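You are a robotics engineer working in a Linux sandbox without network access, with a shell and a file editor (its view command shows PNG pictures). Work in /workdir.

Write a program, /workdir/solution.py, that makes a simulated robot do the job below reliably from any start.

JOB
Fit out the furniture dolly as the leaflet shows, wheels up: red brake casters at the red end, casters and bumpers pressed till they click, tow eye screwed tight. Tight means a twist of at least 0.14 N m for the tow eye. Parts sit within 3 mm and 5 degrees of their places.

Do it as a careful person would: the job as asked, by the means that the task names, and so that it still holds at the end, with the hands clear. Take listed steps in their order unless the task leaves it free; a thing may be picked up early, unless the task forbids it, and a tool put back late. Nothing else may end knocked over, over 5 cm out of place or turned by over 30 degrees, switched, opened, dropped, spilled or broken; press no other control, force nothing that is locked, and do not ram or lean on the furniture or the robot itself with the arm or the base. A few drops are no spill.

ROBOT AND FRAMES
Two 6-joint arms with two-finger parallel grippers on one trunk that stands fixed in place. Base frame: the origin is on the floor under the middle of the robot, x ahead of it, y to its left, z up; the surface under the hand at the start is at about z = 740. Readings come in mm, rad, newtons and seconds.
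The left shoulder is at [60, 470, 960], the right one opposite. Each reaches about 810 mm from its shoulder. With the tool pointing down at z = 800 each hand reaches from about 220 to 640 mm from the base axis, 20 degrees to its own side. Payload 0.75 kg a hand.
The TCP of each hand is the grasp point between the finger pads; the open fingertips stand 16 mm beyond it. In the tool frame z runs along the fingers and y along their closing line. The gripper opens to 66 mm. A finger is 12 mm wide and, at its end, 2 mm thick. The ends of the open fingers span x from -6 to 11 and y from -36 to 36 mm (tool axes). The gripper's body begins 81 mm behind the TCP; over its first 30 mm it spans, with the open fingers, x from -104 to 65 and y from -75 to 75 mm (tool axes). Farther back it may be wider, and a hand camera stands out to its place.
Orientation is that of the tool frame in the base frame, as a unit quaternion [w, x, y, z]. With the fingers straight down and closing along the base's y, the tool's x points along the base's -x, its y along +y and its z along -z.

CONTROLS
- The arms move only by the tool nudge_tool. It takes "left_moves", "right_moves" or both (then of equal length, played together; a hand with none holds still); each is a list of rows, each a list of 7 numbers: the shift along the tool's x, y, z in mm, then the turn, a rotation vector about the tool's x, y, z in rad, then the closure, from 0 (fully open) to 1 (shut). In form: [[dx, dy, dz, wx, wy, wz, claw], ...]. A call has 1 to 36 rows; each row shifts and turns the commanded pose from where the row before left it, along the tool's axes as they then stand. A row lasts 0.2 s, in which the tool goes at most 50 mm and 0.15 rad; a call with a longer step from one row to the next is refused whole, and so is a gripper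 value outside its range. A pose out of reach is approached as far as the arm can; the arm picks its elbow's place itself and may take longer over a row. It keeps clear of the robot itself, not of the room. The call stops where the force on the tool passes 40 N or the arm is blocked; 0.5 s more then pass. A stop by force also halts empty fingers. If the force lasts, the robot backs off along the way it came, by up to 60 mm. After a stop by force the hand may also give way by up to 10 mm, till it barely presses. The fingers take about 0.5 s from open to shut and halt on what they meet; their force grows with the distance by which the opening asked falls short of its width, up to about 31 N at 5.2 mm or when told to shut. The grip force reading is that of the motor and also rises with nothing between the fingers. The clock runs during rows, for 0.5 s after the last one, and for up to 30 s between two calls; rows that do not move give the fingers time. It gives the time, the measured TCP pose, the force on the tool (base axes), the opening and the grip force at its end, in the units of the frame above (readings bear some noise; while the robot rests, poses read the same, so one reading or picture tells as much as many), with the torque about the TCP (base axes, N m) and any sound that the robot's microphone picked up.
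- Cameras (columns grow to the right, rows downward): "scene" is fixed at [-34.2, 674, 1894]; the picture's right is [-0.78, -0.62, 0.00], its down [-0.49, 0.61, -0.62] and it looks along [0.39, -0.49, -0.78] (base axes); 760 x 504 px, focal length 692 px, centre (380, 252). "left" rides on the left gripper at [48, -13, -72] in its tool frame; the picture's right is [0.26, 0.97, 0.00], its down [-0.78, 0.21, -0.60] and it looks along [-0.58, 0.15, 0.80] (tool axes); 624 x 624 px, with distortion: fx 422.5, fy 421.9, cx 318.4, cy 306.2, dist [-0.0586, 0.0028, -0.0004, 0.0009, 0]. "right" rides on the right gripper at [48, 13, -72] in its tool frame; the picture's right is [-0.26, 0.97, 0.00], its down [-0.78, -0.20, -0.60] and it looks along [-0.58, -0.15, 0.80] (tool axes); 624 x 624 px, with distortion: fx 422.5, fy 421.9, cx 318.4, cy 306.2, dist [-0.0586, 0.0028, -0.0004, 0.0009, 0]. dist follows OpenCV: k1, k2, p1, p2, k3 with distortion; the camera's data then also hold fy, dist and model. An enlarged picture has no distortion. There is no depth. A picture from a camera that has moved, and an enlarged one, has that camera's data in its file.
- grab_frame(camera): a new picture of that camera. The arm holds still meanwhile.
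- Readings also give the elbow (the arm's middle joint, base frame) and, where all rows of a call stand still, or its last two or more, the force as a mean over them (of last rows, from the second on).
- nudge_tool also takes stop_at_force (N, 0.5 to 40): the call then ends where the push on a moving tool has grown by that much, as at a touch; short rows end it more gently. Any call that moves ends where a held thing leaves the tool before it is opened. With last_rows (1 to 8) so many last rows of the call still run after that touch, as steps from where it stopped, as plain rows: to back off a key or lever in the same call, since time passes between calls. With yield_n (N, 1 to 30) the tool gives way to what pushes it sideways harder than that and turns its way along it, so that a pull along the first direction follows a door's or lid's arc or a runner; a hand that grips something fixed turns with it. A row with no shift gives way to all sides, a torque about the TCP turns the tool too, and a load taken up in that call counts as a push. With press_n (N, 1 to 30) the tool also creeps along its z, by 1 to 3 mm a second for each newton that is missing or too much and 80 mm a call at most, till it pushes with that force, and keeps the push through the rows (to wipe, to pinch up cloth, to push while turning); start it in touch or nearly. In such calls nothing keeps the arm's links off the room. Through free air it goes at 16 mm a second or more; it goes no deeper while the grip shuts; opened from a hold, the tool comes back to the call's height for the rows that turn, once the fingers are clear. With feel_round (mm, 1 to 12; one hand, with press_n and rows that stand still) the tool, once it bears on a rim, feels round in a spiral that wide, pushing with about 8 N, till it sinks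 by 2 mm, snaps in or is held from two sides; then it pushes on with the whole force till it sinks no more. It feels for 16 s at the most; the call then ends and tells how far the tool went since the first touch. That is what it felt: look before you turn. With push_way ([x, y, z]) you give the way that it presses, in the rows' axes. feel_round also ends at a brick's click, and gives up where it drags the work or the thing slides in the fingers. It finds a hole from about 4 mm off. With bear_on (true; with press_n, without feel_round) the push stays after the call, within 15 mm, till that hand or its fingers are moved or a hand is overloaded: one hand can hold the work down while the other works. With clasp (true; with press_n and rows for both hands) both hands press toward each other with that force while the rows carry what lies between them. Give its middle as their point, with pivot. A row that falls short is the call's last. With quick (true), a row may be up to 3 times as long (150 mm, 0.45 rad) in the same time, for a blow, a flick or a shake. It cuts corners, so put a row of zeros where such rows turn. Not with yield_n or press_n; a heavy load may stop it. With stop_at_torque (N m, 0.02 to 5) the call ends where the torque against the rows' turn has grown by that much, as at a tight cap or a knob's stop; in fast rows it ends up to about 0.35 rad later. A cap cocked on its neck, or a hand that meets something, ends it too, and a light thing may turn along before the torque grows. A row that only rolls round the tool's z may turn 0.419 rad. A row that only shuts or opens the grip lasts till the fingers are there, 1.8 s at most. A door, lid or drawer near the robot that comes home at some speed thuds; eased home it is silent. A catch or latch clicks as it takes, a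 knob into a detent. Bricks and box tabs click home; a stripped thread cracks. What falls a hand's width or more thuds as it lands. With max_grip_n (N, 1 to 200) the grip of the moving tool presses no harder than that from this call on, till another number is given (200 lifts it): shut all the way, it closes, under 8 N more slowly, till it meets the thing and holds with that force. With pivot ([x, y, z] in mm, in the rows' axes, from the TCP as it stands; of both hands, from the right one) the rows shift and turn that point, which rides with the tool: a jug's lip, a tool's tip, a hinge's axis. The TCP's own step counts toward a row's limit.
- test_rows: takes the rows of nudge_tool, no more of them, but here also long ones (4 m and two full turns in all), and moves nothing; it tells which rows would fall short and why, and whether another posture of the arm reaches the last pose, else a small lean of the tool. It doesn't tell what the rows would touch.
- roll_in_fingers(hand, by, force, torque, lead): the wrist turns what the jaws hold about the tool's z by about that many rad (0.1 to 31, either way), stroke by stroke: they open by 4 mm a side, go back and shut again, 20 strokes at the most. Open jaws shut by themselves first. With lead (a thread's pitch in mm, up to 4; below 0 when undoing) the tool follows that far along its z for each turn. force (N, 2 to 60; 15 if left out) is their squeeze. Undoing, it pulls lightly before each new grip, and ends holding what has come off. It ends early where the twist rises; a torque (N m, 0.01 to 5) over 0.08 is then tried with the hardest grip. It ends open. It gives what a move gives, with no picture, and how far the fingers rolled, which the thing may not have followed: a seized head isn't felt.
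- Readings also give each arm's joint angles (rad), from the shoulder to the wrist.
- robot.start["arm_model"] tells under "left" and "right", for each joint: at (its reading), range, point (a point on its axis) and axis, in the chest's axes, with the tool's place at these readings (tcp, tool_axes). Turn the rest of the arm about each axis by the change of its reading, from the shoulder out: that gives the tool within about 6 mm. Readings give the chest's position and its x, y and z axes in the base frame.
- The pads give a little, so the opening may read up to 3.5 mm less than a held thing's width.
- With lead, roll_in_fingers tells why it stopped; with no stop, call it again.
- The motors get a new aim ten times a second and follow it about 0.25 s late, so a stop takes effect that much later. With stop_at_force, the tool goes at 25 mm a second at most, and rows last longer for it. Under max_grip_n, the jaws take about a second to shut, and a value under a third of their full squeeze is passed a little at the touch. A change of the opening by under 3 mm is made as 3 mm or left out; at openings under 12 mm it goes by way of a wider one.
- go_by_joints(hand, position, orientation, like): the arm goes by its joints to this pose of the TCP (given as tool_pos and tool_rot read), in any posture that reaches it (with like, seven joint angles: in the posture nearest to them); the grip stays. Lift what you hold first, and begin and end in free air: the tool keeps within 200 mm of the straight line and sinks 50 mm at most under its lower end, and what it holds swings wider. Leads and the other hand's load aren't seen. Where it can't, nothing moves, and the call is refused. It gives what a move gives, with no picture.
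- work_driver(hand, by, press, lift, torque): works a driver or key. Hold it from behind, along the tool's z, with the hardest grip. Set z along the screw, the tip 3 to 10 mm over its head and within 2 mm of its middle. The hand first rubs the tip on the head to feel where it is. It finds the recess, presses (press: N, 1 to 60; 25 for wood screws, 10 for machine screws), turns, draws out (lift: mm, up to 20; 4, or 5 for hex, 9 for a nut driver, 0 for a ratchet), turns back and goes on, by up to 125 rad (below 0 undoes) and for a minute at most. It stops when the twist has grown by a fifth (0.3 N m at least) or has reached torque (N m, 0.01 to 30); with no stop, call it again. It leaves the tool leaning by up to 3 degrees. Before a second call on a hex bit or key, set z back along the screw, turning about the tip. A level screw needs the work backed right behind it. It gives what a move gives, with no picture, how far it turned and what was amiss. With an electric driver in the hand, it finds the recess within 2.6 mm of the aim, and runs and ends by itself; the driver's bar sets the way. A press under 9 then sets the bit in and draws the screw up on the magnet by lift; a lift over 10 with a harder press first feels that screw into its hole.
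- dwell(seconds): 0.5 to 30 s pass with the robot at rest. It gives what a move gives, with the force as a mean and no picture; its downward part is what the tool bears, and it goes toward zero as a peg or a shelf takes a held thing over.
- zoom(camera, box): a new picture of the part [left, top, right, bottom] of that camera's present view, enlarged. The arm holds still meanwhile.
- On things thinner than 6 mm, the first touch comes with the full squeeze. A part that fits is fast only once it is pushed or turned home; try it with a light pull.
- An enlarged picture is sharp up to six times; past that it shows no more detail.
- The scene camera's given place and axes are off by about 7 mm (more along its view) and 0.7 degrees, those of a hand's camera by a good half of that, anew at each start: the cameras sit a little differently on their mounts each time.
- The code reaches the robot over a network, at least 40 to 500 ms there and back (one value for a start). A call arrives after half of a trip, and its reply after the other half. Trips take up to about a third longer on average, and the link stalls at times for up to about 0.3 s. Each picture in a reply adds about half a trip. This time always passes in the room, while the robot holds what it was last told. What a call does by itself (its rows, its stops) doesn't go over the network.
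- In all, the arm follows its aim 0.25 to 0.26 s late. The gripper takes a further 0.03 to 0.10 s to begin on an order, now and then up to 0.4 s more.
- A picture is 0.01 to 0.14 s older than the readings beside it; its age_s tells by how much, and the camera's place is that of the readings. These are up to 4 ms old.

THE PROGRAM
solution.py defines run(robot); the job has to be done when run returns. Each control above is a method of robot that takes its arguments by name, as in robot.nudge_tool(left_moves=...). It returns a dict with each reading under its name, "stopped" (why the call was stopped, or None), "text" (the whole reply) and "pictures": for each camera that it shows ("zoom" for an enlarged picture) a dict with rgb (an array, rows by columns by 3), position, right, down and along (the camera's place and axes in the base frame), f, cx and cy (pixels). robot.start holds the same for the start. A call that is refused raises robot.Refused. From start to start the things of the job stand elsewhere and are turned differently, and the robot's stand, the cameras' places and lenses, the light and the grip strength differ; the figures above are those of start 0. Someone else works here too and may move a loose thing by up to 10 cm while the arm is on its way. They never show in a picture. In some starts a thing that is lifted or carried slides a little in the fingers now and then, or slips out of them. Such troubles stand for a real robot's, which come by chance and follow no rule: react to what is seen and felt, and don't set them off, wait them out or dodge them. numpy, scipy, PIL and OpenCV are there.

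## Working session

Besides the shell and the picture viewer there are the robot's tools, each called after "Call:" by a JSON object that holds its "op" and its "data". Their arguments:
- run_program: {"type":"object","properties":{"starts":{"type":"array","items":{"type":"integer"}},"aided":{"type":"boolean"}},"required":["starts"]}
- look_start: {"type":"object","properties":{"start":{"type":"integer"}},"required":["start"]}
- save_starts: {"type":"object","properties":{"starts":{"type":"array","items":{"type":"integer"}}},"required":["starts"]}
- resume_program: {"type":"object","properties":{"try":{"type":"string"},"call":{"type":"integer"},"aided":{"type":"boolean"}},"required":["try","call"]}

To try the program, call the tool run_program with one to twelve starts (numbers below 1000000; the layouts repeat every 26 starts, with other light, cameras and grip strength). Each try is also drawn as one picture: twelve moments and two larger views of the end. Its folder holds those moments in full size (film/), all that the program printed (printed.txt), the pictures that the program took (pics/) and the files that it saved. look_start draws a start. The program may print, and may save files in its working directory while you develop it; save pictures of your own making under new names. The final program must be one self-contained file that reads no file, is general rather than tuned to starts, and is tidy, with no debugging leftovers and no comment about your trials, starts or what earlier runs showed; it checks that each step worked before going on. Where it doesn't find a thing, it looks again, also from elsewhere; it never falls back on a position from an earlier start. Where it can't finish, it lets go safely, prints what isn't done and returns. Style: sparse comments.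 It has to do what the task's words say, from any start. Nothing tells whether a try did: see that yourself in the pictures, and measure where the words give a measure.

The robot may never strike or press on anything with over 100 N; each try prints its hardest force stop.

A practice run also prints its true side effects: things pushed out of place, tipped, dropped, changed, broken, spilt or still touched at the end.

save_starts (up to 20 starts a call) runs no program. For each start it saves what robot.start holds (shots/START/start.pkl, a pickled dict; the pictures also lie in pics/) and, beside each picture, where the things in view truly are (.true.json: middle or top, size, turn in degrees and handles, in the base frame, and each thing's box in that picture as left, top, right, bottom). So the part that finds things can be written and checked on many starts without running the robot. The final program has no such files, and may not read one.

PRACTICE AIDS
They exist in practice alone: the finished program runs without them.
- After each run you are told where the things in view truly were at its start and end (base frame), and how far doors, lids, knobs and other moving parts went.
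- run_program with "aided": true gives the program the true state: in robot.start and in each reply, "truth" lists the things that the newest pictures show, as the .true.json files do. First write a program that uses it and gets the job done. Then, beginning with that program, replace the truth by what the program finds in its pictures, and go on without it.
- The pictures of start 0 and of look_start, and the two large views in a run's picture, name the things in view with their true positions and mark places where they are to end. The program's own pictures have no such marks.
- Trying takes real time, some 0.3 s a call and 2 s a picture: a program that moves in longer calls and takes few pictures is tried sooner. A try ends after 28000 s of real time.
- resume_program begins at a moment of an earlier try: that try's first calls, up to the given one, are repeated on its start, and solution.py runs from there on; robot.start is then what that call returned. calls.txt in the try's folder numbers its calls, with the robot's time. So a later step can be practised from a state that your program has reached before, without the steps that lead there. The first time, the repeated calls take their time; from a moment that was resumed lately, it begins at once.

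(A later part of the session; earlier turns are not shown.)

```bash
cd /workdir; cat src/k_job.py
```

```text
# ---------------------------------------------------------------- the job

LEEWAY = 44.0                              # mm by which a block may end out of its place


    """A part is nowhere to be found."""


class Job(Fitter):
    def __init__(self, robot):
        super().__init__(robot)
        self.steps = leaflet_steps()

    def open_seats(self):
        return [seat for step in self.steps for seat in step if not seat.thing]

    def bring(self, thing, goals, finish, mounting=True):
        """Carry a part to one of the poses that `goals` gives and do `finish` there."""
        if thing not in map(self.carried, HANDS) and self.loads:
            self.empty_hands()
        for _ in range(9):
            if not self.loads:
                self.take(thing, goals, mounting)
            hand = next(iter(self.loads))
            arm = self.arms[hand]
            cost, step, pose, taken = Route(self.world, thing, goals(), mounting, self.loads[hand][1]).next(hand)
            if not np.isfinite(cost):
                break
            self.make_room_for(arm)
            with contextlib.suppress(Slid):
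                if step == "goal":
                    return finish(arm, pose)
                if step == "rest":
                    self.set_down(arm, pose)
                else:
                    self.hand_over(arm, pose, taken)
        raise Trouble(f"there is no way for the {thing.kind}")

    def cheapest(self, seat):
        frame = self.body.frame
        things = self.world.loose(seat.kind)
        begun = [thing for thing in things if seat.holds(thing, frame)]
        things = [thing for thing in things if thing in map(self.carried, HANDS)] or begun or things
        routes = [Route(self.world, thing, seat.goals(frame)) for thing in things]
        costs = [route.taking()[0] for route in routes]
        if min(costs) > RELAY + 1:
            costs = [route.first()[0] for route in routes]
        return min(costs) if borne(self.world, stacked([frame]), seat.point)[0] else np.inf, routes[np.argmin(costs)].thing

    def clear_away(self, things, area):
        world = self.world
        for thing in things:
            places = world.on_table(thing, avoid=area, count=30)
            places += [pose for hole in world.holes(thing.kind) if world.block_under(hole) and not area[cells_of(hole)]
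                       for pose in spun(Pose(hole), 30)]
            if not places:
                raise Trouble("there is no room on the table")
            self.bring(thing, lambda: places, self.set_down, mounting=False)

    def draw_near(self, eye):
        """Where no hand can hold the eye plumb, draw its block a little nearer by it; tells whether that was done."""
        world, shoulder = self.world, self.nearer_arm(eye.pose.p).shoulder
        block, toward = world.block_under(eye.pose.p), (shoulder - eye.pose.p) * (1, 1, 0)
        if not block or norm(toward) < 592 or norm(block.pose.p - block.home.p) > LEEWAY - 12:
            return False
        way = unit(toward) * min(norm(toward) - 560, LEEWAY - norm(block.pose.p - block.home.p))
        swept = widened(heights_of([(SHAPES[block.kind], block.pose.moved(way * share)) for share in (0.5, 1)]), 12) > TABLE
        self.clear_away([thing for thing in world.loose("bushing", "bumper") if not thing.body and not world.block_under(thing.pose.p)
                         and swept[cells_of(thing.pose @ part_points(thing.kind))].any()], swept)

        def goals():
            """The ring ends in line with the arm, so that the fingers may lean as they take its faces."""
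            poses = [eye.pose.moved(way).turned(turn(EZ * angle * DEG)) for angle in range(-75, 76, 5)]
            return [pose for pose in poses if abs(pose.R[:, 0] @ unit(way)) > math.cos(27 * DEG)]

        arm = self.grasp(eye, goals, False)
        start, poses = self.held_pose(arm), goals()
        end = poses[Relief(world.heights(eye)).cost(arm, poses, [self.loads[arm.name][1].narrowed()], 0).argmin()]
        end, grip = Pose(start.p + way, turn(EZ * (end.yaw - eye.pose.yaw)) @ start.R), self.loads[arm.name][1]
        path = [arm.solve(start.toward(end, share) @ grip.tool) for share in np.linspace(0, 1, 17)[1:]]
        self.push_along(arm, end, path, 0)
        world.settle(block, block.pose.moved((self.held_pose(arm).p - start.p) * (1, 1, 0)))
        self.let_go(arm, flat(*eye.pose.p[:2], self.held_pose(arm).yaw, eye.pose.p[2]))
        eye.failed.clear()
        return True

    def shift_frame(self, seat, cost):
        """Move the frame if that makes a seat much easier to fill; tells whether it did."""
        body, world, slot = self.body, self.world, Body.SLOTS["frame"]
        here = body.state[slot].copy()
        for shift in itertools.islice(shifts_for(world, seat, [other for other in self.open_seats() if other is not seat]), 10):
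            if shift.find_grips(world) > 10:
                continue
            body.state[slot] = (*shift.path[-1].p[:2], shift.path[-1].yaw)
            gain = min(cost, TOO_HARD) - self.cheapest(seat)[0] - RELAY * (1 + len(shift.in_the_way))
            body.state[slot] = here
            if gain > 0:
                self.clear_away(shift.in_the_way, shift.swept())
                self.slide_frame(shift)
                return True
        return False

    def next_seat(self, step):
        """The farthest seat first, so that nothing is in the way; of the bumpers the nearer, before the frame is moved."""
        def distance(seat):
            parts = self.world.loose(seat.kind)
            arms = [self.nearer_arm(thing.middle) for thing in parts]
            return min(norm(self.body.frame @ seat.point - arm.shoulder) for arm in arms)

        return (min if step[0].kind == "bumper" else max)((seat for seat in step if not seat.thing), key=distance)

    def fill_one(self, step):
        kind = step[0].kind
        if self.last_seen is not None:
            self.search(PARTS, [], [])
        for _ in range(2):
            if not self.world.loose(kind):
                self.search([kind], [], [])
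        if not self.world.loose(kind):
            raise Gone(f"no {kind} is to be found")
        seat = self.next_seat(step)
        cost, thing = self.cheapest(seat)
        if not self.loads and (kind == "eye" and self.draw_near(thing) or cost > 7.5 and self.shift_frame(seat, cost)):
            return
        if not borne(self.world, stacked([self.body.frame]), seat.point)[0]:
            raise Trouble("the frame overhangs the table")
        fit = {"bushing": self.drop_in, "eye": self.screw_in}.get(kind, self.press_home)

        def goals():
            return seat.goals(self.body.frame)

        # A part that already stands in its seat is worked on there, but taken out every third time.
        begun = not self.loads and seat.holds(thing, self.body.frame)
        seat.tries += begun
        if begun and kind == "eye":
            done = self.screw_on(thing, seat)
        elif begun and seat.tries % 3:
            done = fit(self.grasp(thing, goals, False), max(goals(), key=lambda goal: np.trace(goal.R.T @ thing.pose.R)), seat)
        else:
            done = self.bring(thing, goals, lambda arm, goal: fit(arm, goal, seat))
        if done:
            seat.thing, thing.fitted = thing, True
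            thing.place(flat(*seat.point[:2], (self.body.frame.inv() @ thing.pose).yaw, seat.point[2]), self.body)

    def come_up(self):
        body = self.body
        for hand, (thing, grip) in list(self.loads.items()):
            arm = self.arms[hand]
            body.play({arm: arm.still(2)})
            if arm.opening < grip.width - 4.5:
                self.last_seen = self.held_pose(arm).p * (1, 1, 0) + EZ * TABLE
                self.world.things.remove(thing)
                del self.loads[hand]
            elif arm.tool.p[2] < 870:
                self.lift(arm, 35)
        free = [arm for hand, arm in self.arms.items() if hand not in self.loads]
        body.follow({arm: [arm.tool.moved(EZ * np.clip(890 - arm.tool.p[2], 0, 60))] for arm in free})
        body.grip(OPENING, *free)

    def empty_hands(self):
        self.come_up()
        for hand in list(self.loads):
            self.lay_down(self.arms[hand])

    def lay_down(self, arm):
        thing, grip = self.loads[arm.name]
        stances = LOOKS[thing.kind].stances[thing.kind in CASTERS:] + [resting(thing.kind, -self.held_pose(arm).R[2])]
        relief = Relief(self.world.heights(thing))
        back = [thing.pose] * bool(not thing.body or self.world.in_hole(thing, thing.pose))
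        for poses in itertools.chain([back], (self.world.on_table(thing, [stance], arms=[arm]) for stance in stances)):
            cost = relief.cost(arm, poses, [grip.narrowed()])[:, 0] if poses else [np.inf]
            if np.isfinite(min(cost)):
                self.make_room_for(arm)
                with contextlib.suppress(Trouble):
                    return self.set_down(arm, poses[np.argmin(cost)])
                if not self.loads or arm.opening < grip.width - 4.5:
                    break
                self.lift(arm, 35)
        raise Trouble(f"the {thing.kind} cannot be put down")

    def work(self):
        try:
            self.survey()
        except Trouble:
            self.come_up()
            self.survey()
        for step in self.steps:
            for _ in range(6 + 4 * len(step)):
                if all(seat.thing for seat in step):
                    break
                try:
                    self.fill_one(step)
                except Trouble as trouble:
                    self.recover(trouble)
            if not all(seat.thing for seat in step):
                return

    def recover(self, trouble):
        for _ in range(3):
            try:
                if isinstance(trouble, Lost):
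                    self.come_up()
                    self.find_anew()
                    trouble = None
                return self.empty_hands()
            except Lost as lost:
                trouble = lost
            except Trouble:
                continue

    def withdraw(self):
        """End with empty hands, clear of the work. A part for which no place is found is lowered where it is."""
        with contextlib.suppress(Trouble):
            self.empty_hands()
        for arm in [self.arms[hand] for hand in self.loads]:
            held = self.held_pose(arm)
            with contextlib.suppress(Trouble):
                self.feel_down(arm, Pose((*held.p[:2], TABLE), held.R), 0, gently=True)
            self.let_go(arm, self.held_pose(arm))
        self.send(WAIT)


def run(robot):
    job = Job(robot)
    try:
        job.work()
    except (Trouble, Gone) as trouble:
        print("Stopped:", trouble)
    with contextlib.suppress(Trouble):
        job.withdraw()
    left = [seat.name for seat in job.open_seats()]
    print("Not done: " + "; ".join(left) if left else "The dolly is fitted out.")
```

Call:
{"op": "run_program", "data": {"starts": [20,21,23,25], "aided": true}}

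```text
start 20: the program ran to its end; ended at 1377 s after 567 calls; force stops 0; side effects: none; picture: runs/028_start20/film.png
truly, at the start (base frame, mm): dolly frame middle [510.0, -47.0, 760.0], turned -90.0 degrees; caster bushing middle [283.0, -83.0, 759.0], turned -148.0 degrees; caster bushing middle [678.0, 233.0, 759.0], turned -31.0 degrees; caster bushing middle [308.0, 63.0, 759.0], turned 167.0 degrees; caster bushing middle [292.0, 117.0, 759.0], turned 110.0 degrees; plain caster middle [436.0, -275.0, 784.0], turned 5.0 degrees; plain caster middle [458.0, -415.0, 771.0], turned -87.0 degrees; brake caster middle [526.0, -268.0, 784.0], turned 5.0 degrees; brake caster middle [531.0, -338.0, 784.0], turned 5.0 degrees; end bumper middle [375.0, 195.0, 753.0], turned -7.0 degrees; end bumper middle [326.0, -210.0, 753.0], turned 116.0 degrees; tow eye middle [570.0, 217.0, 789.0], turned -87.0 degrees; caster wheel middle [448.0, -274.0, 817.0], turned to -0.0 degrees (shut 0.0, open 360.0); caster wheel middle [528.0, -268.0, 817.0], turned to 0.0 degrees (shut 0.0, open 360.0); caster wheel middle [533.0, -337.0, 817.0], turned to 0.0 degrees (shut 0.0, open 360.0); caster block middle [477.0, -307.0, 757.0], turned -85.0 degrees
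truly, at the end (base frame, mm): dolly frame middle [433.0, -47.0, 760.0], turned -97.0 degrees; caster bushing middle [499.0, -181.0, 772.0], turned -73.0 degrees; caster bushing middle [678.0, 233.0, 759.0], turned -31.0 degrees; caster bushing middle [335.0, -160.0, 772.0], turned -25.0 degrees; plain caster middle [458.0, -415.0, 771.0], turned -87.0 degrees; brake caster middle [526.0, -268.0, 784.0], turned 5.0 degrees; brake caster middle [531.0, -338.0, 784.0], turned 5.0 degrees; end bumper middle [452.0, 104.0, 775.0], turned -97.0 degrees; end bumper middle [414.0, -197.0, 775.0], turned -97.0 degrees; tow eye middle [351.0, -37.0, 796.0], turned -82.0 degrees; caster wheel middle [462.0, -446.0, 788.0], turned to 20.0 degrees (shut 0.0, open 360.0); worn brake middle [330.0, -575.0, 756.0], turned 90.0 degrees; caster wheel middle [448.0, -274.0, 817.0], turned to -0.0 degrees (shut 0.0, open 360.0); scrap tray middle [481.0, -478.0, 754.0], turned -89.0 degrees; caster wheel middle [533.0, -337.0, 817.0], turned to 0.0 degrees (shut 0.0, open 360.0); caster block middle [477.0, -307.0, 757.0], turned -85.0 degrees
truly, parts that move: caster wheel turns from 0 (shut) to 360 (open) degrees: -0 at the start, -0 to -0 on the way, -0 at the end; caster wheel turns from 0 (shut) to 360 (open) degrees: 0 at the start, 0 to 0 on the way, 0 at the end; caster wheel turns from 0 (shut) to 360 (open) degrees: 0 at the start, 0 to 0 on the way, 0 at the end; caster wheel turns from 0 (shut) to 360 (open) degrees: 20 at the start, -0 to 20 on the way, 20 at the end; caster wheel turns from 0 (shut) to 360 (open) degrees: 20 at the start, 20 to 20 on the way, 20 at the end
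Stopped: no bushing is to be found
Not done: a bushing at the plain end; a plain caster at the plain end; a plain caster at the plain end; a brake caster at the red end; a brake caster at the red end

start 21: the program ran to its end; ended at 2127 s after 1144 calls; force stops 0; side effects: none; picture: runs/028_start21/film.png
truly, at the start (base frame, mm): dolly frame middle [525.0, 90.0, 760.0], turned -90.0 degrees; caster bushing middle [340.0, 76.0, 759.0], turned -129.0 degrees; caster bushing middle [524.0, 402.0, 764.0], turned -156.0 degrees; caster bushing middle [380.0, 192.0, 759.0], turned 112.0 degrees; caster bushing middle [385.0, 396.0, 759.0], turned -37.0 degrees; plain caster middle [497.0, -128.0, 784.0], turned -12.0 degrees; plain caster middle [472.0, -276.0, 756.0], turned 85.0 degrees; brake caster middle [560.0, -92.0, 769.0], turned -163.0 degrees; brake caster middle [569.0, -216.0, 784.0], turned -12.0 degrees; end bumper middle [398.0, 336.0, 753.0], turned -89.0 degrees; end bumper middle [363.0, -203.0, 753.0], turned 10.0 degrees; tow eye middle [591.0, 338.0, 789.0], turned -87.0 degrees; caster wheel middle [508.0, -131.0, 817.0], turned to 0.0 degrees (shut 0.0, open 360.0); caster wheel middle [551.0, -69.0, 791.0], turned to -2.9 degrees (shut 0.0, open 360.0); caster block middle [526.0, -170.0, 757.0], turned -102.0 degrees; caster wheel middle [571.0, -216.0, 817.0], turned to 0.0 degrees (shut 0.0, open 360.0)
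truly, at the end (base frame, mm): dolly frame middle [385.0, 91.0, 760.0], turned -90.0 degrees; caster bushing middle [303.0, 216.0, 772.0], turned 169.0 degrees; caster bushing middle [302.0, -34.0, 772.0], turned 141.0 degrees; caster bushing middle [468.0, 215.0, 772.0], turned -29.0 degrees; caster bushing middle [467.0, -35.0, 772.0], turned 163.0 degrees; plain caster middle [304.0, 218.0, 801.0], turned 55.0 degrees; plain caster middle [470.0, 213.0, 801.0], turned -42.0 degrees; brake caster middle [562.0, -93.0, 754.0], turned -113.0 degrees; brake caster middle [477.0, -29.0, 801.0], turned 29.0 degrees; end bumper middle [385.0, 243.0, 775.0], turned -90.0 degrees; end bumper middle [384.0, -61.0, 775.0], turned 89.0 degrees; tow eye middle [302.0, 91.0, 796.0], turned -71.0 degrees; worn brake middle [380.0, -475.0, 756.0], turned 90.0 degrees; caster wheel middle [311.0, 227.0, 834.0], turned to 0.1 degrees (shut 0.0, open 360.0); tension knob middle [380.0, -570.0, 752.0], turned 90.0 degrees; film dispenser stand middle [505.0, -525.0, 817.0], turned -90.0 degrees
truly, parts that move: caster wheel turns from 0 (shut) to 360 (open) degrees: 0 at the start, 0 to 0 on the way, -0 at the end; caster wheel turns from 0 (shut) to 360 (open) degrees: -2.9 at the start, -2.9 to -2.9 on the way, -2.9 at the end; caster wheel turns from 0 (shut) to 360 (open) degrees: 0 at the start, 0 to 0 on the way, 0 at the end; caster wheel turns from 0 (shut) to 360 (open) degrees: -2.9 at the start, -2.9 to 69.8 on the way, 0.1 at the end; caster wheel turns from 0 (shut) to 360 (open) degrees: 0 at the start, 0 to 0 on the way, 0 at the end; caster wheel turns from 0 (shut) to 360 (open) degrees: -1.5 at the start, -1.5 to -1.5 on the way, -1.5 at the end; caster wheel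 turns from 0 (shut) to 360 (open) degrees: -0 at the start, -0 to -0 on the way, -0 at the end; caster wheel turns from 0 (shut) to 360 (open) degrees: -1.5 at the start, -1.5 to -1.5 on the way, -1.5 at the end
Not done: a brake caster at the red end

start 23: the program ran to its end; ended at 1741 s after 835 calls; force stops 4, the hardest at 40 N; side effects: none; picture: runs/028_start23/film.png
truly, at the start (base frame, mm): dolly frame middle [530.0, 117.0, 760.0], turned 97.0 degrees; caster bushing middle [558.0, 453.0, 759.0], turned -67.0 degrees; caster bushing middle [349.0, 162.0, 759.0], turned -46.0 degrees; caster bushing middle [340.0, 444.0, 759.0], turned -151.0 degrees; caster bushing middle [302.0, 242.0, 759.0], turned 87.0 degrees; plain caster middle [443.0, -105.0, 784.0], turned 0.0 degrees; plain caster middle [443.0, -175.0, 784.0], turned 0.0 degrees; brake caster middle [532.0, -105.0, 784.0], turned 0.0 degrees; brake caster middle [593.0, -177.0, 758.0], turned -68.0 degrees; end bumper middle [317.0, 356.0, 753.0], turned -9.0 degrees; end bumper middle [310.0, -128.0, 753.0], turned -31.0 degrees; tow eye middle [610.0, 377.0, 789.0], turned -92.0 degrees; caster wheel middle [454.0, -105.0, 817.0], turned to -0.0 degrees (shut 0.0, open 360.0); caster wheel middle [454.0, -175.0, 817.0], turned to 0.0 degrees (shut 0.0, open 360.0); caster wheel middle [534.0, -105.0, 817.0], turned to 0.0 degrees (shut 0.0, open 360.0); caster block middle [480.0, -140.0, 757.0], turned -90.0 degrees
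truly, at the end (base frame, mm): dolly frame middle [414.0, 146.0, 760.0], turned 84.0 degrees; caster bushing middle [509.0, 261.0, 772.0], turned -171.0 degrees; caster bushing middle [483.0, 13.0, 772.0], turned 61.0 degrees; caster bushing middle [345.0, 279.0, 772.0], turned -25.0 degrees; plain caster middle [485.0, 15.0, 801.0], turned 60.0 degrees; plain caster middle [321.0, 32.0, 801.0], turned 36.0 degrees; brake caster middle [506.0, 250.0, 801.0], turned -107.0 degrees; brake caster middle [347.0, 291.0, 801.0], turned 84.0 degrees; end bumper middle [431.0, 297.0, 775.0], turned -96.0 degrees; end bumper middle [398.0, -5.0, 775.0], turned 84.0 degrees; tow eye middle [496.0, 137.0, 796.0], turned -107.0 degrees; caster wheel middle [347.0, 293.0, 834.0], turned to 55.0 degrees (shut 0.0, open 360.0); worn brake middle [330.0, -425.0, 756.0], turned 90.0 degrees; tension knob middle [330.0, -520.0, 752.0], turned 90.0 degrees; top hub middle [330.0, -610.0, 756.0], turned 90.0 degrees; film dispenser stand middle [455.0, -475.0, 817.0], turned -90.0 degrees
truly, parts that move: caster wheel turns from 0 (shut) to 360 (open) degrees: -0 at the start, -0 to -0 on the way, -0 at the end; caster wheel turns from 0 (shut) to 360 (open) degrees: 0 at the start, 0 to 0 on the way, 0 at the end; caster wheel turns from 0 (shut) to 360 (open) degrees: 0 at the start, 0 to 0 on the way, 0 at the end; caster wheel turns from 0 (shut) to 360 (open) degrees: -11.1 at the start, -11.1 to -11.1 on the way, -11.1 at the end; caster wheel turns from 0 (shut) to 360 (open) degrees: 0 at the start, -0.1 to 55 on the way, 55 at the end; caster wheel turns from 0 (shut) to 360 (open) degrees: -0 at the start, -0 to -0 on the way, -0 at the end; caster wheel turns from 0 (shut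) to 360 (open) degrees: 0 at the start, 0 to 0 on the way, 0 at the end; caster wheel turns from 0 (shut) to 360 (open) degrees: 0 at the start, 0 to 0 on the way, -0 at the end
The dolly is fitted out.

start 25: the program ran to its end; ended at 1257 s after 480 calls; force stops 0; side effects: none; picture: runs/028_start25/film.png
truly, at the start (base frame, mm): dolly frame middle [493.0, 2.0, 760.0], turned -86.0 degrees; caster bushing middle [650.0, 42.0, 759.0], turned -167.0 degrees; caster bushing middle [651.0, -80.0, 759.0], turned -73.0 degrees; caster bushing middle [331.0, 125.0, 759.0], turned -22.0 degrees; caster bushing middle [670.0, 259.0, 759.0], turned -77.0 degrees; plain caster middle [435.0, -236.0, 784.0], turned 16.0 degrees; plain caster middle [471.0, -332.0, 783.0], turned 76.0 degrees; brake caster middle [521.0, -211.0, 784.0], turned 16.0 degrees; brake caster middle [540.0, -278.0, 784.0], turned 16.0 degrees; end bumper middle [337.0, 322.0, 753.0], turned 113.0 degrees; end bumper middle [342.0, -242.0, 753.0], turned 140.0 degrees; tow eye middle [568.0, 279.0, 789.0], turned -88.0 degrees; caster wheel middle [446.0, -233.0, 817.0], turned to -0.0 degrees (shut 0.0, open 360.0); caster wheel middle [523.0, -211.0, 817.0], turned to 0.0 degrees (shut 0.0, open 360.0); bushing block middle [513.0, 277.0, 757.0], turned -88.0 degrees; caster wheel middle [474.0, -325.0, 817.0], turned to -0.3 degrees (shut 0.0, open 360.0)
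truly, at the end (base frame, mm): dolly frame middle [476.0, 31.0, 760.0], turned -86.0 degrees; caster bushing middle [650.0, 42.0, 759.0], turned -167.0 degrees; caster bushing middle [402.0, -98.0, 772.0], turned -136.0 degrees; caster bushing middle [566.0, -89.0, 772.0], turned -61.0 degrees; caster bushing middle [551.0, 161.0, 772.0], turned -142.0 degrees; plain caster middle [435.0, -236.0, 784.0], turned 16.0 degrees; plain caster middle [471.0, -332.0, 783.0], turned 76.0 degrees; brake caster middle [521.0, -211.0, 784.0], turned 16.0 degrees; brake caster middle [540.0, -278.0, 784.0], turned 16.0 degrees; end bumper middle [467.0, 183.0, 775.0], turned 94.0 degrees; end bumper middle [486.0, -121.0, 775.0], turned 94.0 degrees; tow eye middle [394.0, 25.0, 796.0], turned -76.0 degrees; worn brake middle [380.0, -525.0, 756.0], turned 90.0 degrees; caster wheel middle [474.0, -325.0, 817.0], turned to -0.3 degrees (shut 0.0, open 360.0); tension knob middle [380.0, -620.0, 752.0], turned 90.0 degrees; caster wheel middle [446.0, -233.0, 817.0], turned to -0.0 degrees (shut 0.0, open 360.0)
truly, parts that move: caster wheel turns from 0 (shut) to 360 (open) degrees: -0 at the start, -0 to -0 on the way, -0 at the end; caster wheel turns from 0 (shut) to 360 (open) degrees: 0 at the start, 0 to 0 on the way, 0 at the end; caster wheel turns from 0 (shut) to 360 (open) degrees: -0.3 at the start, -0.3 to -0.3 on the way, -0.3 at the end; caster wheel turns from 0 (shut) to 360 (open) degrees: -0.3 at the start, -0.3 to -0.3 on the way, -0.3 at the end; caster wheel turns from 0 (shut) to 360 (open) degrees: 0 at the start, 0 to 0 on the way, 0 at the end
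Not done: a bushing at the plain end; a plain caster at the plain end; a plain caster at the plain end; a brake caster at the red end; a brake caster at the red end
```

```bash
cd /workdir; cat src/i_eyes.py
```

```text
# ---------------------------------------------------------------- moving about and looking

WAIT = {hand: Pose((290, 440 * side, 960), downward(0)) for hand, side in SIDE.items()}
PARK = {hand: Pose((236, 618 * side, 1000), downward(40 * DEG * side)) for hand, side in SIDE.items()}
# Places of the left hand, with its yaw and tilt, from which the table is first looked over; the right one's mirror them.
SURVEY = [(420, 320, 1040, 0, -30), (540, 320, 1000, -90, -30), (460, 320, 1040, -120, -30), (500, 130, 900, -130, 0),
          (500, 80, 1000, -30, 15), (380, 120, 930, -20, 0), (400, 60, 960, 0, 15), (370, 0, 900, 50, 12), (340, 200, 1040, 90, -30)]
GOOD_SCORE = {"bushing": 0.52, "plain caster": 0.52, "brake caster": 0.52, "caster block": 0.5, "tray": 0.5}


def good(kind, fit):
    return fit.score > GOOD_SCORE.get(kind, 0.6) and fit.count > 20


def weight_of(fit):
    return fit.count * fit.score ** 2


class Looker:
    def __init__(self, robot):
        self.body = Body(robot)
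        self.arms, self.world = self.body.arms, World(self.body)
        self.loads = {}                    # for a hand that holds a part: the part and the grip
        self.last_seen = None              # where a part has just gone missing
        self.calibrated = dict.fromkeys(("scene", *HANDS), 0)

    def carried(self, hand):
        return self.loads[hand][0] if hand in self.loads else None

    def way_to(self, arm, goal):
        """Poses that lead up, across and down to a goal, clear of the table's things and the other hand."""
        points = np.concatenate(hand_points(OPENING))
        if arm.name in self.loads:
            thing, grip = self.loads[arm.name]
            points = np.concatenate([points, grip.tool.inv() @ part_points(thing.kind)])
        start, other = arm.tool, self.arms[OTHER[arm.name]].tool.p
        level = max(start.p[2], goal.p[2])
        ends = [Pose((*pose.p[:2], level), pose.R) for pose in (start, goal)]
        beside = [pose.moved(EY * SIDE[arm.name] * 100 * (norm(pose.p - other) < 300)) for pose in ends]
        if norm(goal.p - start.p) < 30 and norm(rotvec(start.R.T @ goal.R)) < 0.2:
            return [goal]
        heights = widened(self.world.heights(self.carried(arm.name)), 21)
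        path = [arm.tool_at(q) for q in arm.line(*map(arm.solve, beside))] + ends + beside
        cloud = np.concatenate([pose @ points for pose in path])
        rise = np.clip((heights[cells_of(cloud)] + 20 - cloud[:, 2]).max(), 0, 140)
        way = [start]
        for pose in [pose.moved(EZ * rise) for pose in (ends[0], *beside, ends[1])]:
            way += [pose] * bool(norm(gap(pose, way[-1]) * (1, 1, 1, 100, 100, 100)) > 6)
        return way[1:] + [goal]

    def travel(self, arm, goal, opening=None):
        if opening is not None:
            arm.claw = 1 - opening / OPENING
        self.body.follow({arm: self.way_to(arm, goal)})

    def send(self, places, hands=HANDS):
        routes = {self.arms[hand]: self.way_to(self.arms[hand], places[hand]) for hand in hands
                  if norm(self.arms[hand].tool.p - places[hand].p) > 40}
        if routes:
            self.body.follow(routes)

    def make_room_for(self, arm):
        other = self.arms[OTHER[arm.name]]
        if other.tool.p[1] * SIDE[other.name] < 400:
            self.send(WAIT, [other.name])

    def overlook(self, arm, point, distance=200, like=None):
        like, mount = arm.tool.R if like is None else like, arm.mount()
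        sight = mount.p + distance * mount.R @ unit(vec(0, -0.16, 1))
        attitudes = [downward(yaw * DEG, tilt * DEG) for yaw in range(0, 360, 15) for tilt in (-30, -15, 0, 15, 30)]
        views = [Grip(Pose(-R @ sight, R), OPENING, norm(rotvec(R.T @ like)) / 2 + max((R @ unit(sight - mount.p))[2] + 0.85, 0) * 5)
                 for R in attitudes]
        cost = Relief(self.world.heights() + 18).cost(arm, [Pose(point)], views, lift=0)[0]
        if not np.isfinite(cost.min()):
            if distance > 400:
                raise Trouble("a place is out of sight")
            return self.overlook(arm, point, distance + 60, like)
        self.make_room_for(arm)
        self.travel(arm, Pose(point) @ views[cost.argmin()].tool, OPENING)
        return self.body.photo(arm.name)

    def nearer_arm(self, point):
        return min(self.arms.values(), key=lambda arm: norm(point - arm.shoulder))

    def surroundings(self, picture, without=None):
        held = {thing: (SHAPES[thing.kind], (picture.tool if hand == picture.camera else self.arms[hand].tool) @ grip.tool.inv())
                for hand, (thing, grip) in self.loads.items()}
        things = [(thing, held.get(thing) or (SHAPES[thing.kind], thing.pose)) for thing in self.world.things if thing is not without]
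        return [shape for _, shape in things if picture.camera == "scene" or norm(shape[1].p - picture.pose.p) < 450]

    def see_frame(self, picture, shift=4.0, tilt=1.0):
        """Learn from the frame in a picture; tells whether it is seen."""
        body, others = self.body, self.surroundings(picture)
        frame, doubt = body.frame, np.sqrt(np.diag(body.cov)[Body.SLOTS["frame"]])
        cov = about(spread(shift, tilt), frame.p - picture.pose.p) + spread((doubt[0], doubt[1], 0), 0, doubt[2] / DEG)
        distance = (picture.pose.p[2] - TABLE - RAIL_TOP) * 1.2
        radius = np.clip(picture.f[0] * (1.5 * (shift + doubt[0]) / distance + tilt * DEG), 20, 110)
        spins = (0, -1, 1) if tilt > 2 or doubt[2] > 1.5 * DEG else (0,)
        guesses = [frame.turned(turn(EZ * spin * max(doubt[2], 3 * DEG))) for spin in spins]
        fit = locate(picture, SHAPES["frame"], guesses, cov, radius, others, tries=1 + len(spins))
        fit = refine(picture, SHAPES["frame"], fit.pose, cov, others, prior=frame, reaches=(4, 3, 2.5))
        if fit.score < 0.42 or fit.count < 45:
            return False
        noise = about(spread(0.5, 0.15), frame.p - picture.pose.p) if picture.camera != "scene" else spread(0.5, 0.15)
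        for _ in range(2):
            state, cov, surprise = body.learn(picture, fit, lambda state: flat(*state[Body.SLOTS["frame"]]), noise)
            if surprise < 30:
                break
            body.doubt_frame(6, 2)
        body.accept(state, cov)
        body.aim(picture)
        return True

    def check_frame(self, picture, doubt=1.0):
        """The same from close by, where the hand's place beside the frame is what counts."""
        self.body.doubt_arm(self.arms[picture.camera], doubt)
        self.body.doubt_frame(doubt / 2, doubt / 5)
        return self.see_frame(picture) or self.see_frame(picture, 12, 2.5)

    def see(self, picture, thing, play, pose=None, cov=None):
        pose, others = pose or thing.pose, self.world.scene()[:1] + self.surroundings(picture, thing)
        spins = range(-20, 21, 5) if thing.kind == "eye" else (0,) if play < 10 or thing.kind == "bushing" else (0, -12, 12)
        if thing.kind in CASTERS and tilt_of(pose.R) > 20 * DEG:
            spins = (0, -5, 5) if play < 10 else range(-15, 16, 5)
        guesses = [pose.turned(turn(EZ * spin * DEG), pose @ LOOKS[thing.kind].patch) for spin in spins]
        if thing.kind == "eye":
            return find_eye(picture, guesses, play, others, cov)
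        radius = np.clip(picture.f[0] * play / norm(pose.p - picture.pose.p), 12, 70)
        if cov is None and LOOKS[thing.kind].leans(pose):
            foot = min(pose @ LOOKS[thing.kind].corners, key=lambda corner: corner[2])
            guesses = [guess.moved(EZ * (TABLE - foot[2]) * (foot[2] < TABLE + 12)) for guess in guesses]
            cov = about(spread((play / 2, play / 2, 2), 6, 7), pose.p - foot)
        elif cov is None:
            cov = spread((play / 2, play / 2, 2), 0.5 if thing.kind in FIXTURES else 2.5, 7)
        return locate(picture, SHAPES[thing.kind], guesses, cov, radius, others, tries=max(len(guesses) - 2, 2))

    def see_block(self, picture, block):
        fit = self.see(picture, block, 14)
        if not good(block.kind, fit):
            evidence = Evidence(picture, self.world.scene(block))
            for found in evidence.search(block.kind, lambda points: np.linalg.norm(points - block.pose.p, axis=-1) < 160, 2):
                fit = found if quality(block.kind, found) > 0.7 and found.score > fit.score + 0.1 else fit
            if fit.pose.R[:, 0] @ block.pose.R[:, 0] < 0:
                fit.pose = fit.pose.turned(turn(EZ * math.pi))
        return fit

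    def review(self, picture):
        for thing in self.world.loose(*FIXTURES) + self.world.loose(*PARTS):
            in_view = picture.has_in_view(thing.middle, 35) and norm(thing.middle - picture.pose.p) < 340
            if in_view and thing not in map(self.carried, HANDS):
                fit = self.see_block(picture, thing) if thing.kind in FIXTURES[:2] else self.see(picture, thing, 14)
                if good(thing.kind, fit):
                    self.world.settle(thing, fit.pose)

    def confirm(self, picture, thing):
        """Make sure of where a part lies. One that is not there, nor close by, counts as missing from now on."""
        world = self.world
        best = max((self.see(picture, thing, 18, pose) for pose in look_alikes(thing.kind, thing.pose)), key=weight_of)
        # A part on its side looks much alike in several poses, so all of them are tried.
        if not good(thing.kind, best) or tilt_of(thing.pose.R) > 30 * DEG and best.score < 0.85:
            world.things.remove(thing)
            for find in world.finds(picture, [thing.kind]) + world.finds(picture, [thing.kind], True):
                close = norm(find.fit.pose.p - thing.pose.p) < (60 if good(thing.kind, best) else 200)
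                if close and find.quality > 0.5 and find.fit.score > best.score + 0.03:
                    best = find.fit
            if not good(thing.kind, best) and not (best.score > 0.43 and norm(best.pose.p - thing.pose.p) < 9):
                world.refuted.append((thing.kind, thing.pose.p))
                self.last_seen = thing.middle
                raise Trouble(f"the {thing.kind} is not where it was")
            world.things.append(thing)
        world.settle(thing, best.pose)

    def belief(self, find, views):
        """How sure a find is once the sharpest pictures of its place are asked, and the pose that they bear out best."""
        views = sorted((view for view in views if view is find.evidence.picture or view.has_in_view(find.middle, 15)),
                       key=lambda view: norm(find.middle - view.pose.p) / view.f[0])[:6]
        for view in views:
            if view not in find.checks:
                find.checks[view] = [self.see(view, Thing(find.kind, pose), 9) for pose in look_alikes(find.kind, find.fit.pose)]
        fits = max(zip(*map(find.checks.get, views)), key=lambda fits: sum(map(weight_of, fits)))
        agreeing = [fit for fit in fits if norm(Thing(find.kind, fit.pose).middle - find.middle) < 9 + 5 * (find.kind in FIXTURES)]
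        scores = [min(fit.score / FULL_SCORE.get(find.kind, 1), 1) * (1 if fit in agreeing else 0.6) for fit in fits]
        support = np.mean((sorted(scores, reverse=True) + [0.6] * 3)[:4])
        return 0.35 * min(find.quality, 1) + 0.65 * support, max(agreeing, key=weight_of, default=find.fit).pose

    def take_in(self, pool, views, bar):
        """Accept finds, the surest first; what one explains no longer counts for another."""
        world = self.world
        while True:
            pool[:] = [find for find in pool if find.quality > 0.3 and world.has_room_for(find)]
            belief, pose, find = max(((*self.belief(find, views), find) for find in pool), key=lambda it: it[0], default=(0, 0, 0))
            if belief < bar:
                return
            pool.remove(find)
            world.things.append(Thing(find.kind, pose))
            world.settle(world.things[-1], pose)
            for evidence in {other.evidence for other in pool}:
                evidence.explain(find.kind, pose)
            for other in pool:
                if norm(other.middle - find.middle) < 150:
                    other.fit.merit, other.checks = min(other.fit.merit, other.evidence.match(other.kind, other.fit.pose, 1.5)[0]), {}

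    def gather(self, pictures, views, pool, *stages):
        for kinds, propped, picture in itertools.product(stages, (False, True), pictures):
            pool += self.world.finds(picture, kinds, propped)
            self.take_in(pool, views, 0.74)

    def scene_views(self):
        self.send(PARK)
        pictures = [self.body.photo("scene")]
        for ys in ((-480, -140), (-170, 170), (140, 480)):
            pixels = pictures[0].project(np.array(list(itertools.product((250, 730), ys, (TABLE, TABLE + 60)))))
            low, high = np.maximum(pixels.min(0), 0), np.minimum(pixels.max(0), pictures[0].size)
            if (high - low).min() > 30:
                pictures.append(self.body.photo("scene", (*low, *high)))
        return pictures

    def sweep(self, unsure=()):
        """Pictures of the whole table by all cameras; a hand whose camera's mount is unsure calibrates it on the way."""
        pictures, unsure = self.scene_views(), set(unsure)
        for (hand, side), (x, y, z, yaw, tilt) in itertools.product(SIDE.items(), SURVEY):
            self.make_room_for(self.arms[hand])
            self.travel(self.arms[hand], Pose((x, y * side, max(z, 990 * (hand in self.loads))), downward(yaw * side * DEG, tilt * DEG)))
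            if hand in unsure and self.body.calibrate_mount(self.body.photo(hand)).score > 0.4:
                unsure.remove(hand)
            pictures.append(self.body.photo(hand))
        return pictures

    def find_frame(self, pictures):
        body = self.body
        fits = [fit for picture in pictures for fit in Evidence(picture, []).search("frame", self.world.inside, 2)]
        groups = [[other for other in fits if norm(gap(other.pose, fit.pose) * (1, 1, 1, 230, 230, 230)) < 70] for fit in fits]
        group = max(groups, key=lambda group: sum(fit.rank for fit in group), default=[])
        if all(quality("frame", fit) < 0.55 for fit in group):
            raise Lost("the frame is nowhere to be seen")
        mean = np.average([gap(fit.pose, group[0].pose) for fit in group], 0, [fit.rank ** 2 for fit in group])
        body.reset_frame(stepped(group[0].pose, mean), 25, 2)
        shown = {picture: picture.has_in_view(body.frame @ part_points("frame")).mean() for picture in pictures}
        for picture in sorted(pictures, key=lambda picture: (picture.camera == "scene", -shown[picture])):
            if shown[picture] > 0.15:
                body.aim(picture)
                doubt = (10, 0.8) if picture.camera == "scene" else (10, 4) if self.calibrated[picture.camera] < 2 else (6, 2.5)
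                self.calibrated[picture.camera] += self.see_frame(picture, *doubt)
        for picture in pictures:
            body.aim(picture)

    def find_anew(self):
        pictures = self.sweep()
        self.find_frame(pictures)
        for picture in pictures:
            self.review(picture)

    def look_over(self, points):
        for point in points:
            with contextlib.suppress(Trouble):
                yield self.overlook(self.nearer_arm(point), point, 270)

    def search(self, kinds, views, pool):
        world = self.world

        def rounds():
            yield from ([picture] for picture in self.look_over([self.last_seen] * (self.last_seen is not None)))
            if not any(view.camera == "scene" for view in views):
                yield self.scene_views()[1:]
            hints = []
            for find in sorted(pool, key=lambda find: -self.belief(find, views)[0]):
                hints += [find.middle] * all(norm(find.middle - hint) > 60 for hint in hints)
            side = np.mean([-1 if kind in CASTERS else 1 for kind in world.missing(kinds)])
            grid = [vec(x, y, TABLE) for y in (-300, -150, 0, 150, 300, 440, -440) for x in (360, 510, 660)]
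            for picture in self.look_over(hints[:4] + sorted(grid, key=lambda point: abs(point[1] - 280 * side))):
                yield [picture]

        for pictures in rounds() if world.missing(kinds) else ():
            for picture in pictures:
                self.review(picture)
            views += pictures
            self.gather(pictures, views, pool, *([kind for kind in stage if kind in kinds] for stage in (PLAIN, FAINT)))
            if not world.missing(kinds):
                break
        else:
            self.take_in(pool, views, 0.62)
        self.last_seen = None

    def survey(self):
        body, world = self.body, self.world
        unsure = [hand for hand in HANDS if body.calibrate_mount(body.develop(hand, body.first_pictures[hand])).score < 0.4]
        pictures = self.sweep(unsure)
        self.find_frame(pictures)
        world.first_yaw = body.frame.yaw
        views, pool = [picture for picture in pictures[1:] if self.calibrated[picture.camera]], []
        self.gather(views, views, pool, FIXTURES[:1], FIXTURES[1:], PLAIN)
        world.map_table(views, 130)
        self.gather(views, views, pool, FAINT)
        world.leeway = np.inf
        self.search(PARTS, views, pool)
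        world.map_table(views, 70)

    def check_load(self, arm, picture):
        """Fit the held part in the fingers; tells whether it has slid much."""
        thing, grip = self.loads[arm.name]
        if arm.opening < grip.width - 4.5:
            raise Trouble(f"the {thing.kind} has slipped")
        if grip.width == FACES:
            return False                   # held by its faces, the eye shows too little of itself
        shape, others = SHAPES[thing.kind], self.world.scene()[:1] + self.surroundings(picture, thing)
        expected, pinch, axes = picture.tool @ grip.tool.inv(), picture.tool @ PINCH, picture.tool.R
        backdrop = "table" if unit(pinch - picture.pose.p)[2] < -0.6 else None
        free = 20 if grip.swivels else 4 if thing.kind == "eye" else 1.2
        best, merit, sure = Fit(expected), 0.0, 0.64 if thing.kind in CASTERS else 0.72
        for shift, pitch, pitches in ((1.5, 3, (0,)), (3, 5, (0, -7, 7)), (6, 12, range(-35, 36, 7))):
            cov = about(spread((shift, 0.6, shift), (free, pitch, free), axes=axes), expected.p - pinch)
            guesses = [expected.turned(turn(axes[:, 1] * angle * DEG), pinch) for angle in pitches]
            if thing.kind == "eye":
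                fit = find_eye(picture, guesses, 1.5 * shift, others, cov)
            else:
                fit = locate(picture, shape, guesses, cov, 8 * shift, others, backdrop, tries=1 + len(pitches) // 3)
            # Between the pads a part can slide and swing, but not move across them; a great change needs good grounds.
            across = (fit.pose @ (expected.inv() @ pinch) - pinch) @ axes[:, 1]
            grounds = fit.score - min(0.013 * norm(gap(fit.pose, expected) * (1, 1, 1, 45, 45, 45)), 0.15)
            if abs(across) < 2.2 and grounds > merit + 0.02:
                best, merit = fit, grounds
            if best.score > sure:
                break
        if merit < sure - 0.35:
            return False
        self.loads[arm.name] = thing, grip.slid(best.pose.inv() @ picture.tool)
        change = gap(best.pose, expected)
        return norm(change[:3]) > 7 or norm(np.cross(change[3:], expected.R[:, 2])) > 10 * DEG
```

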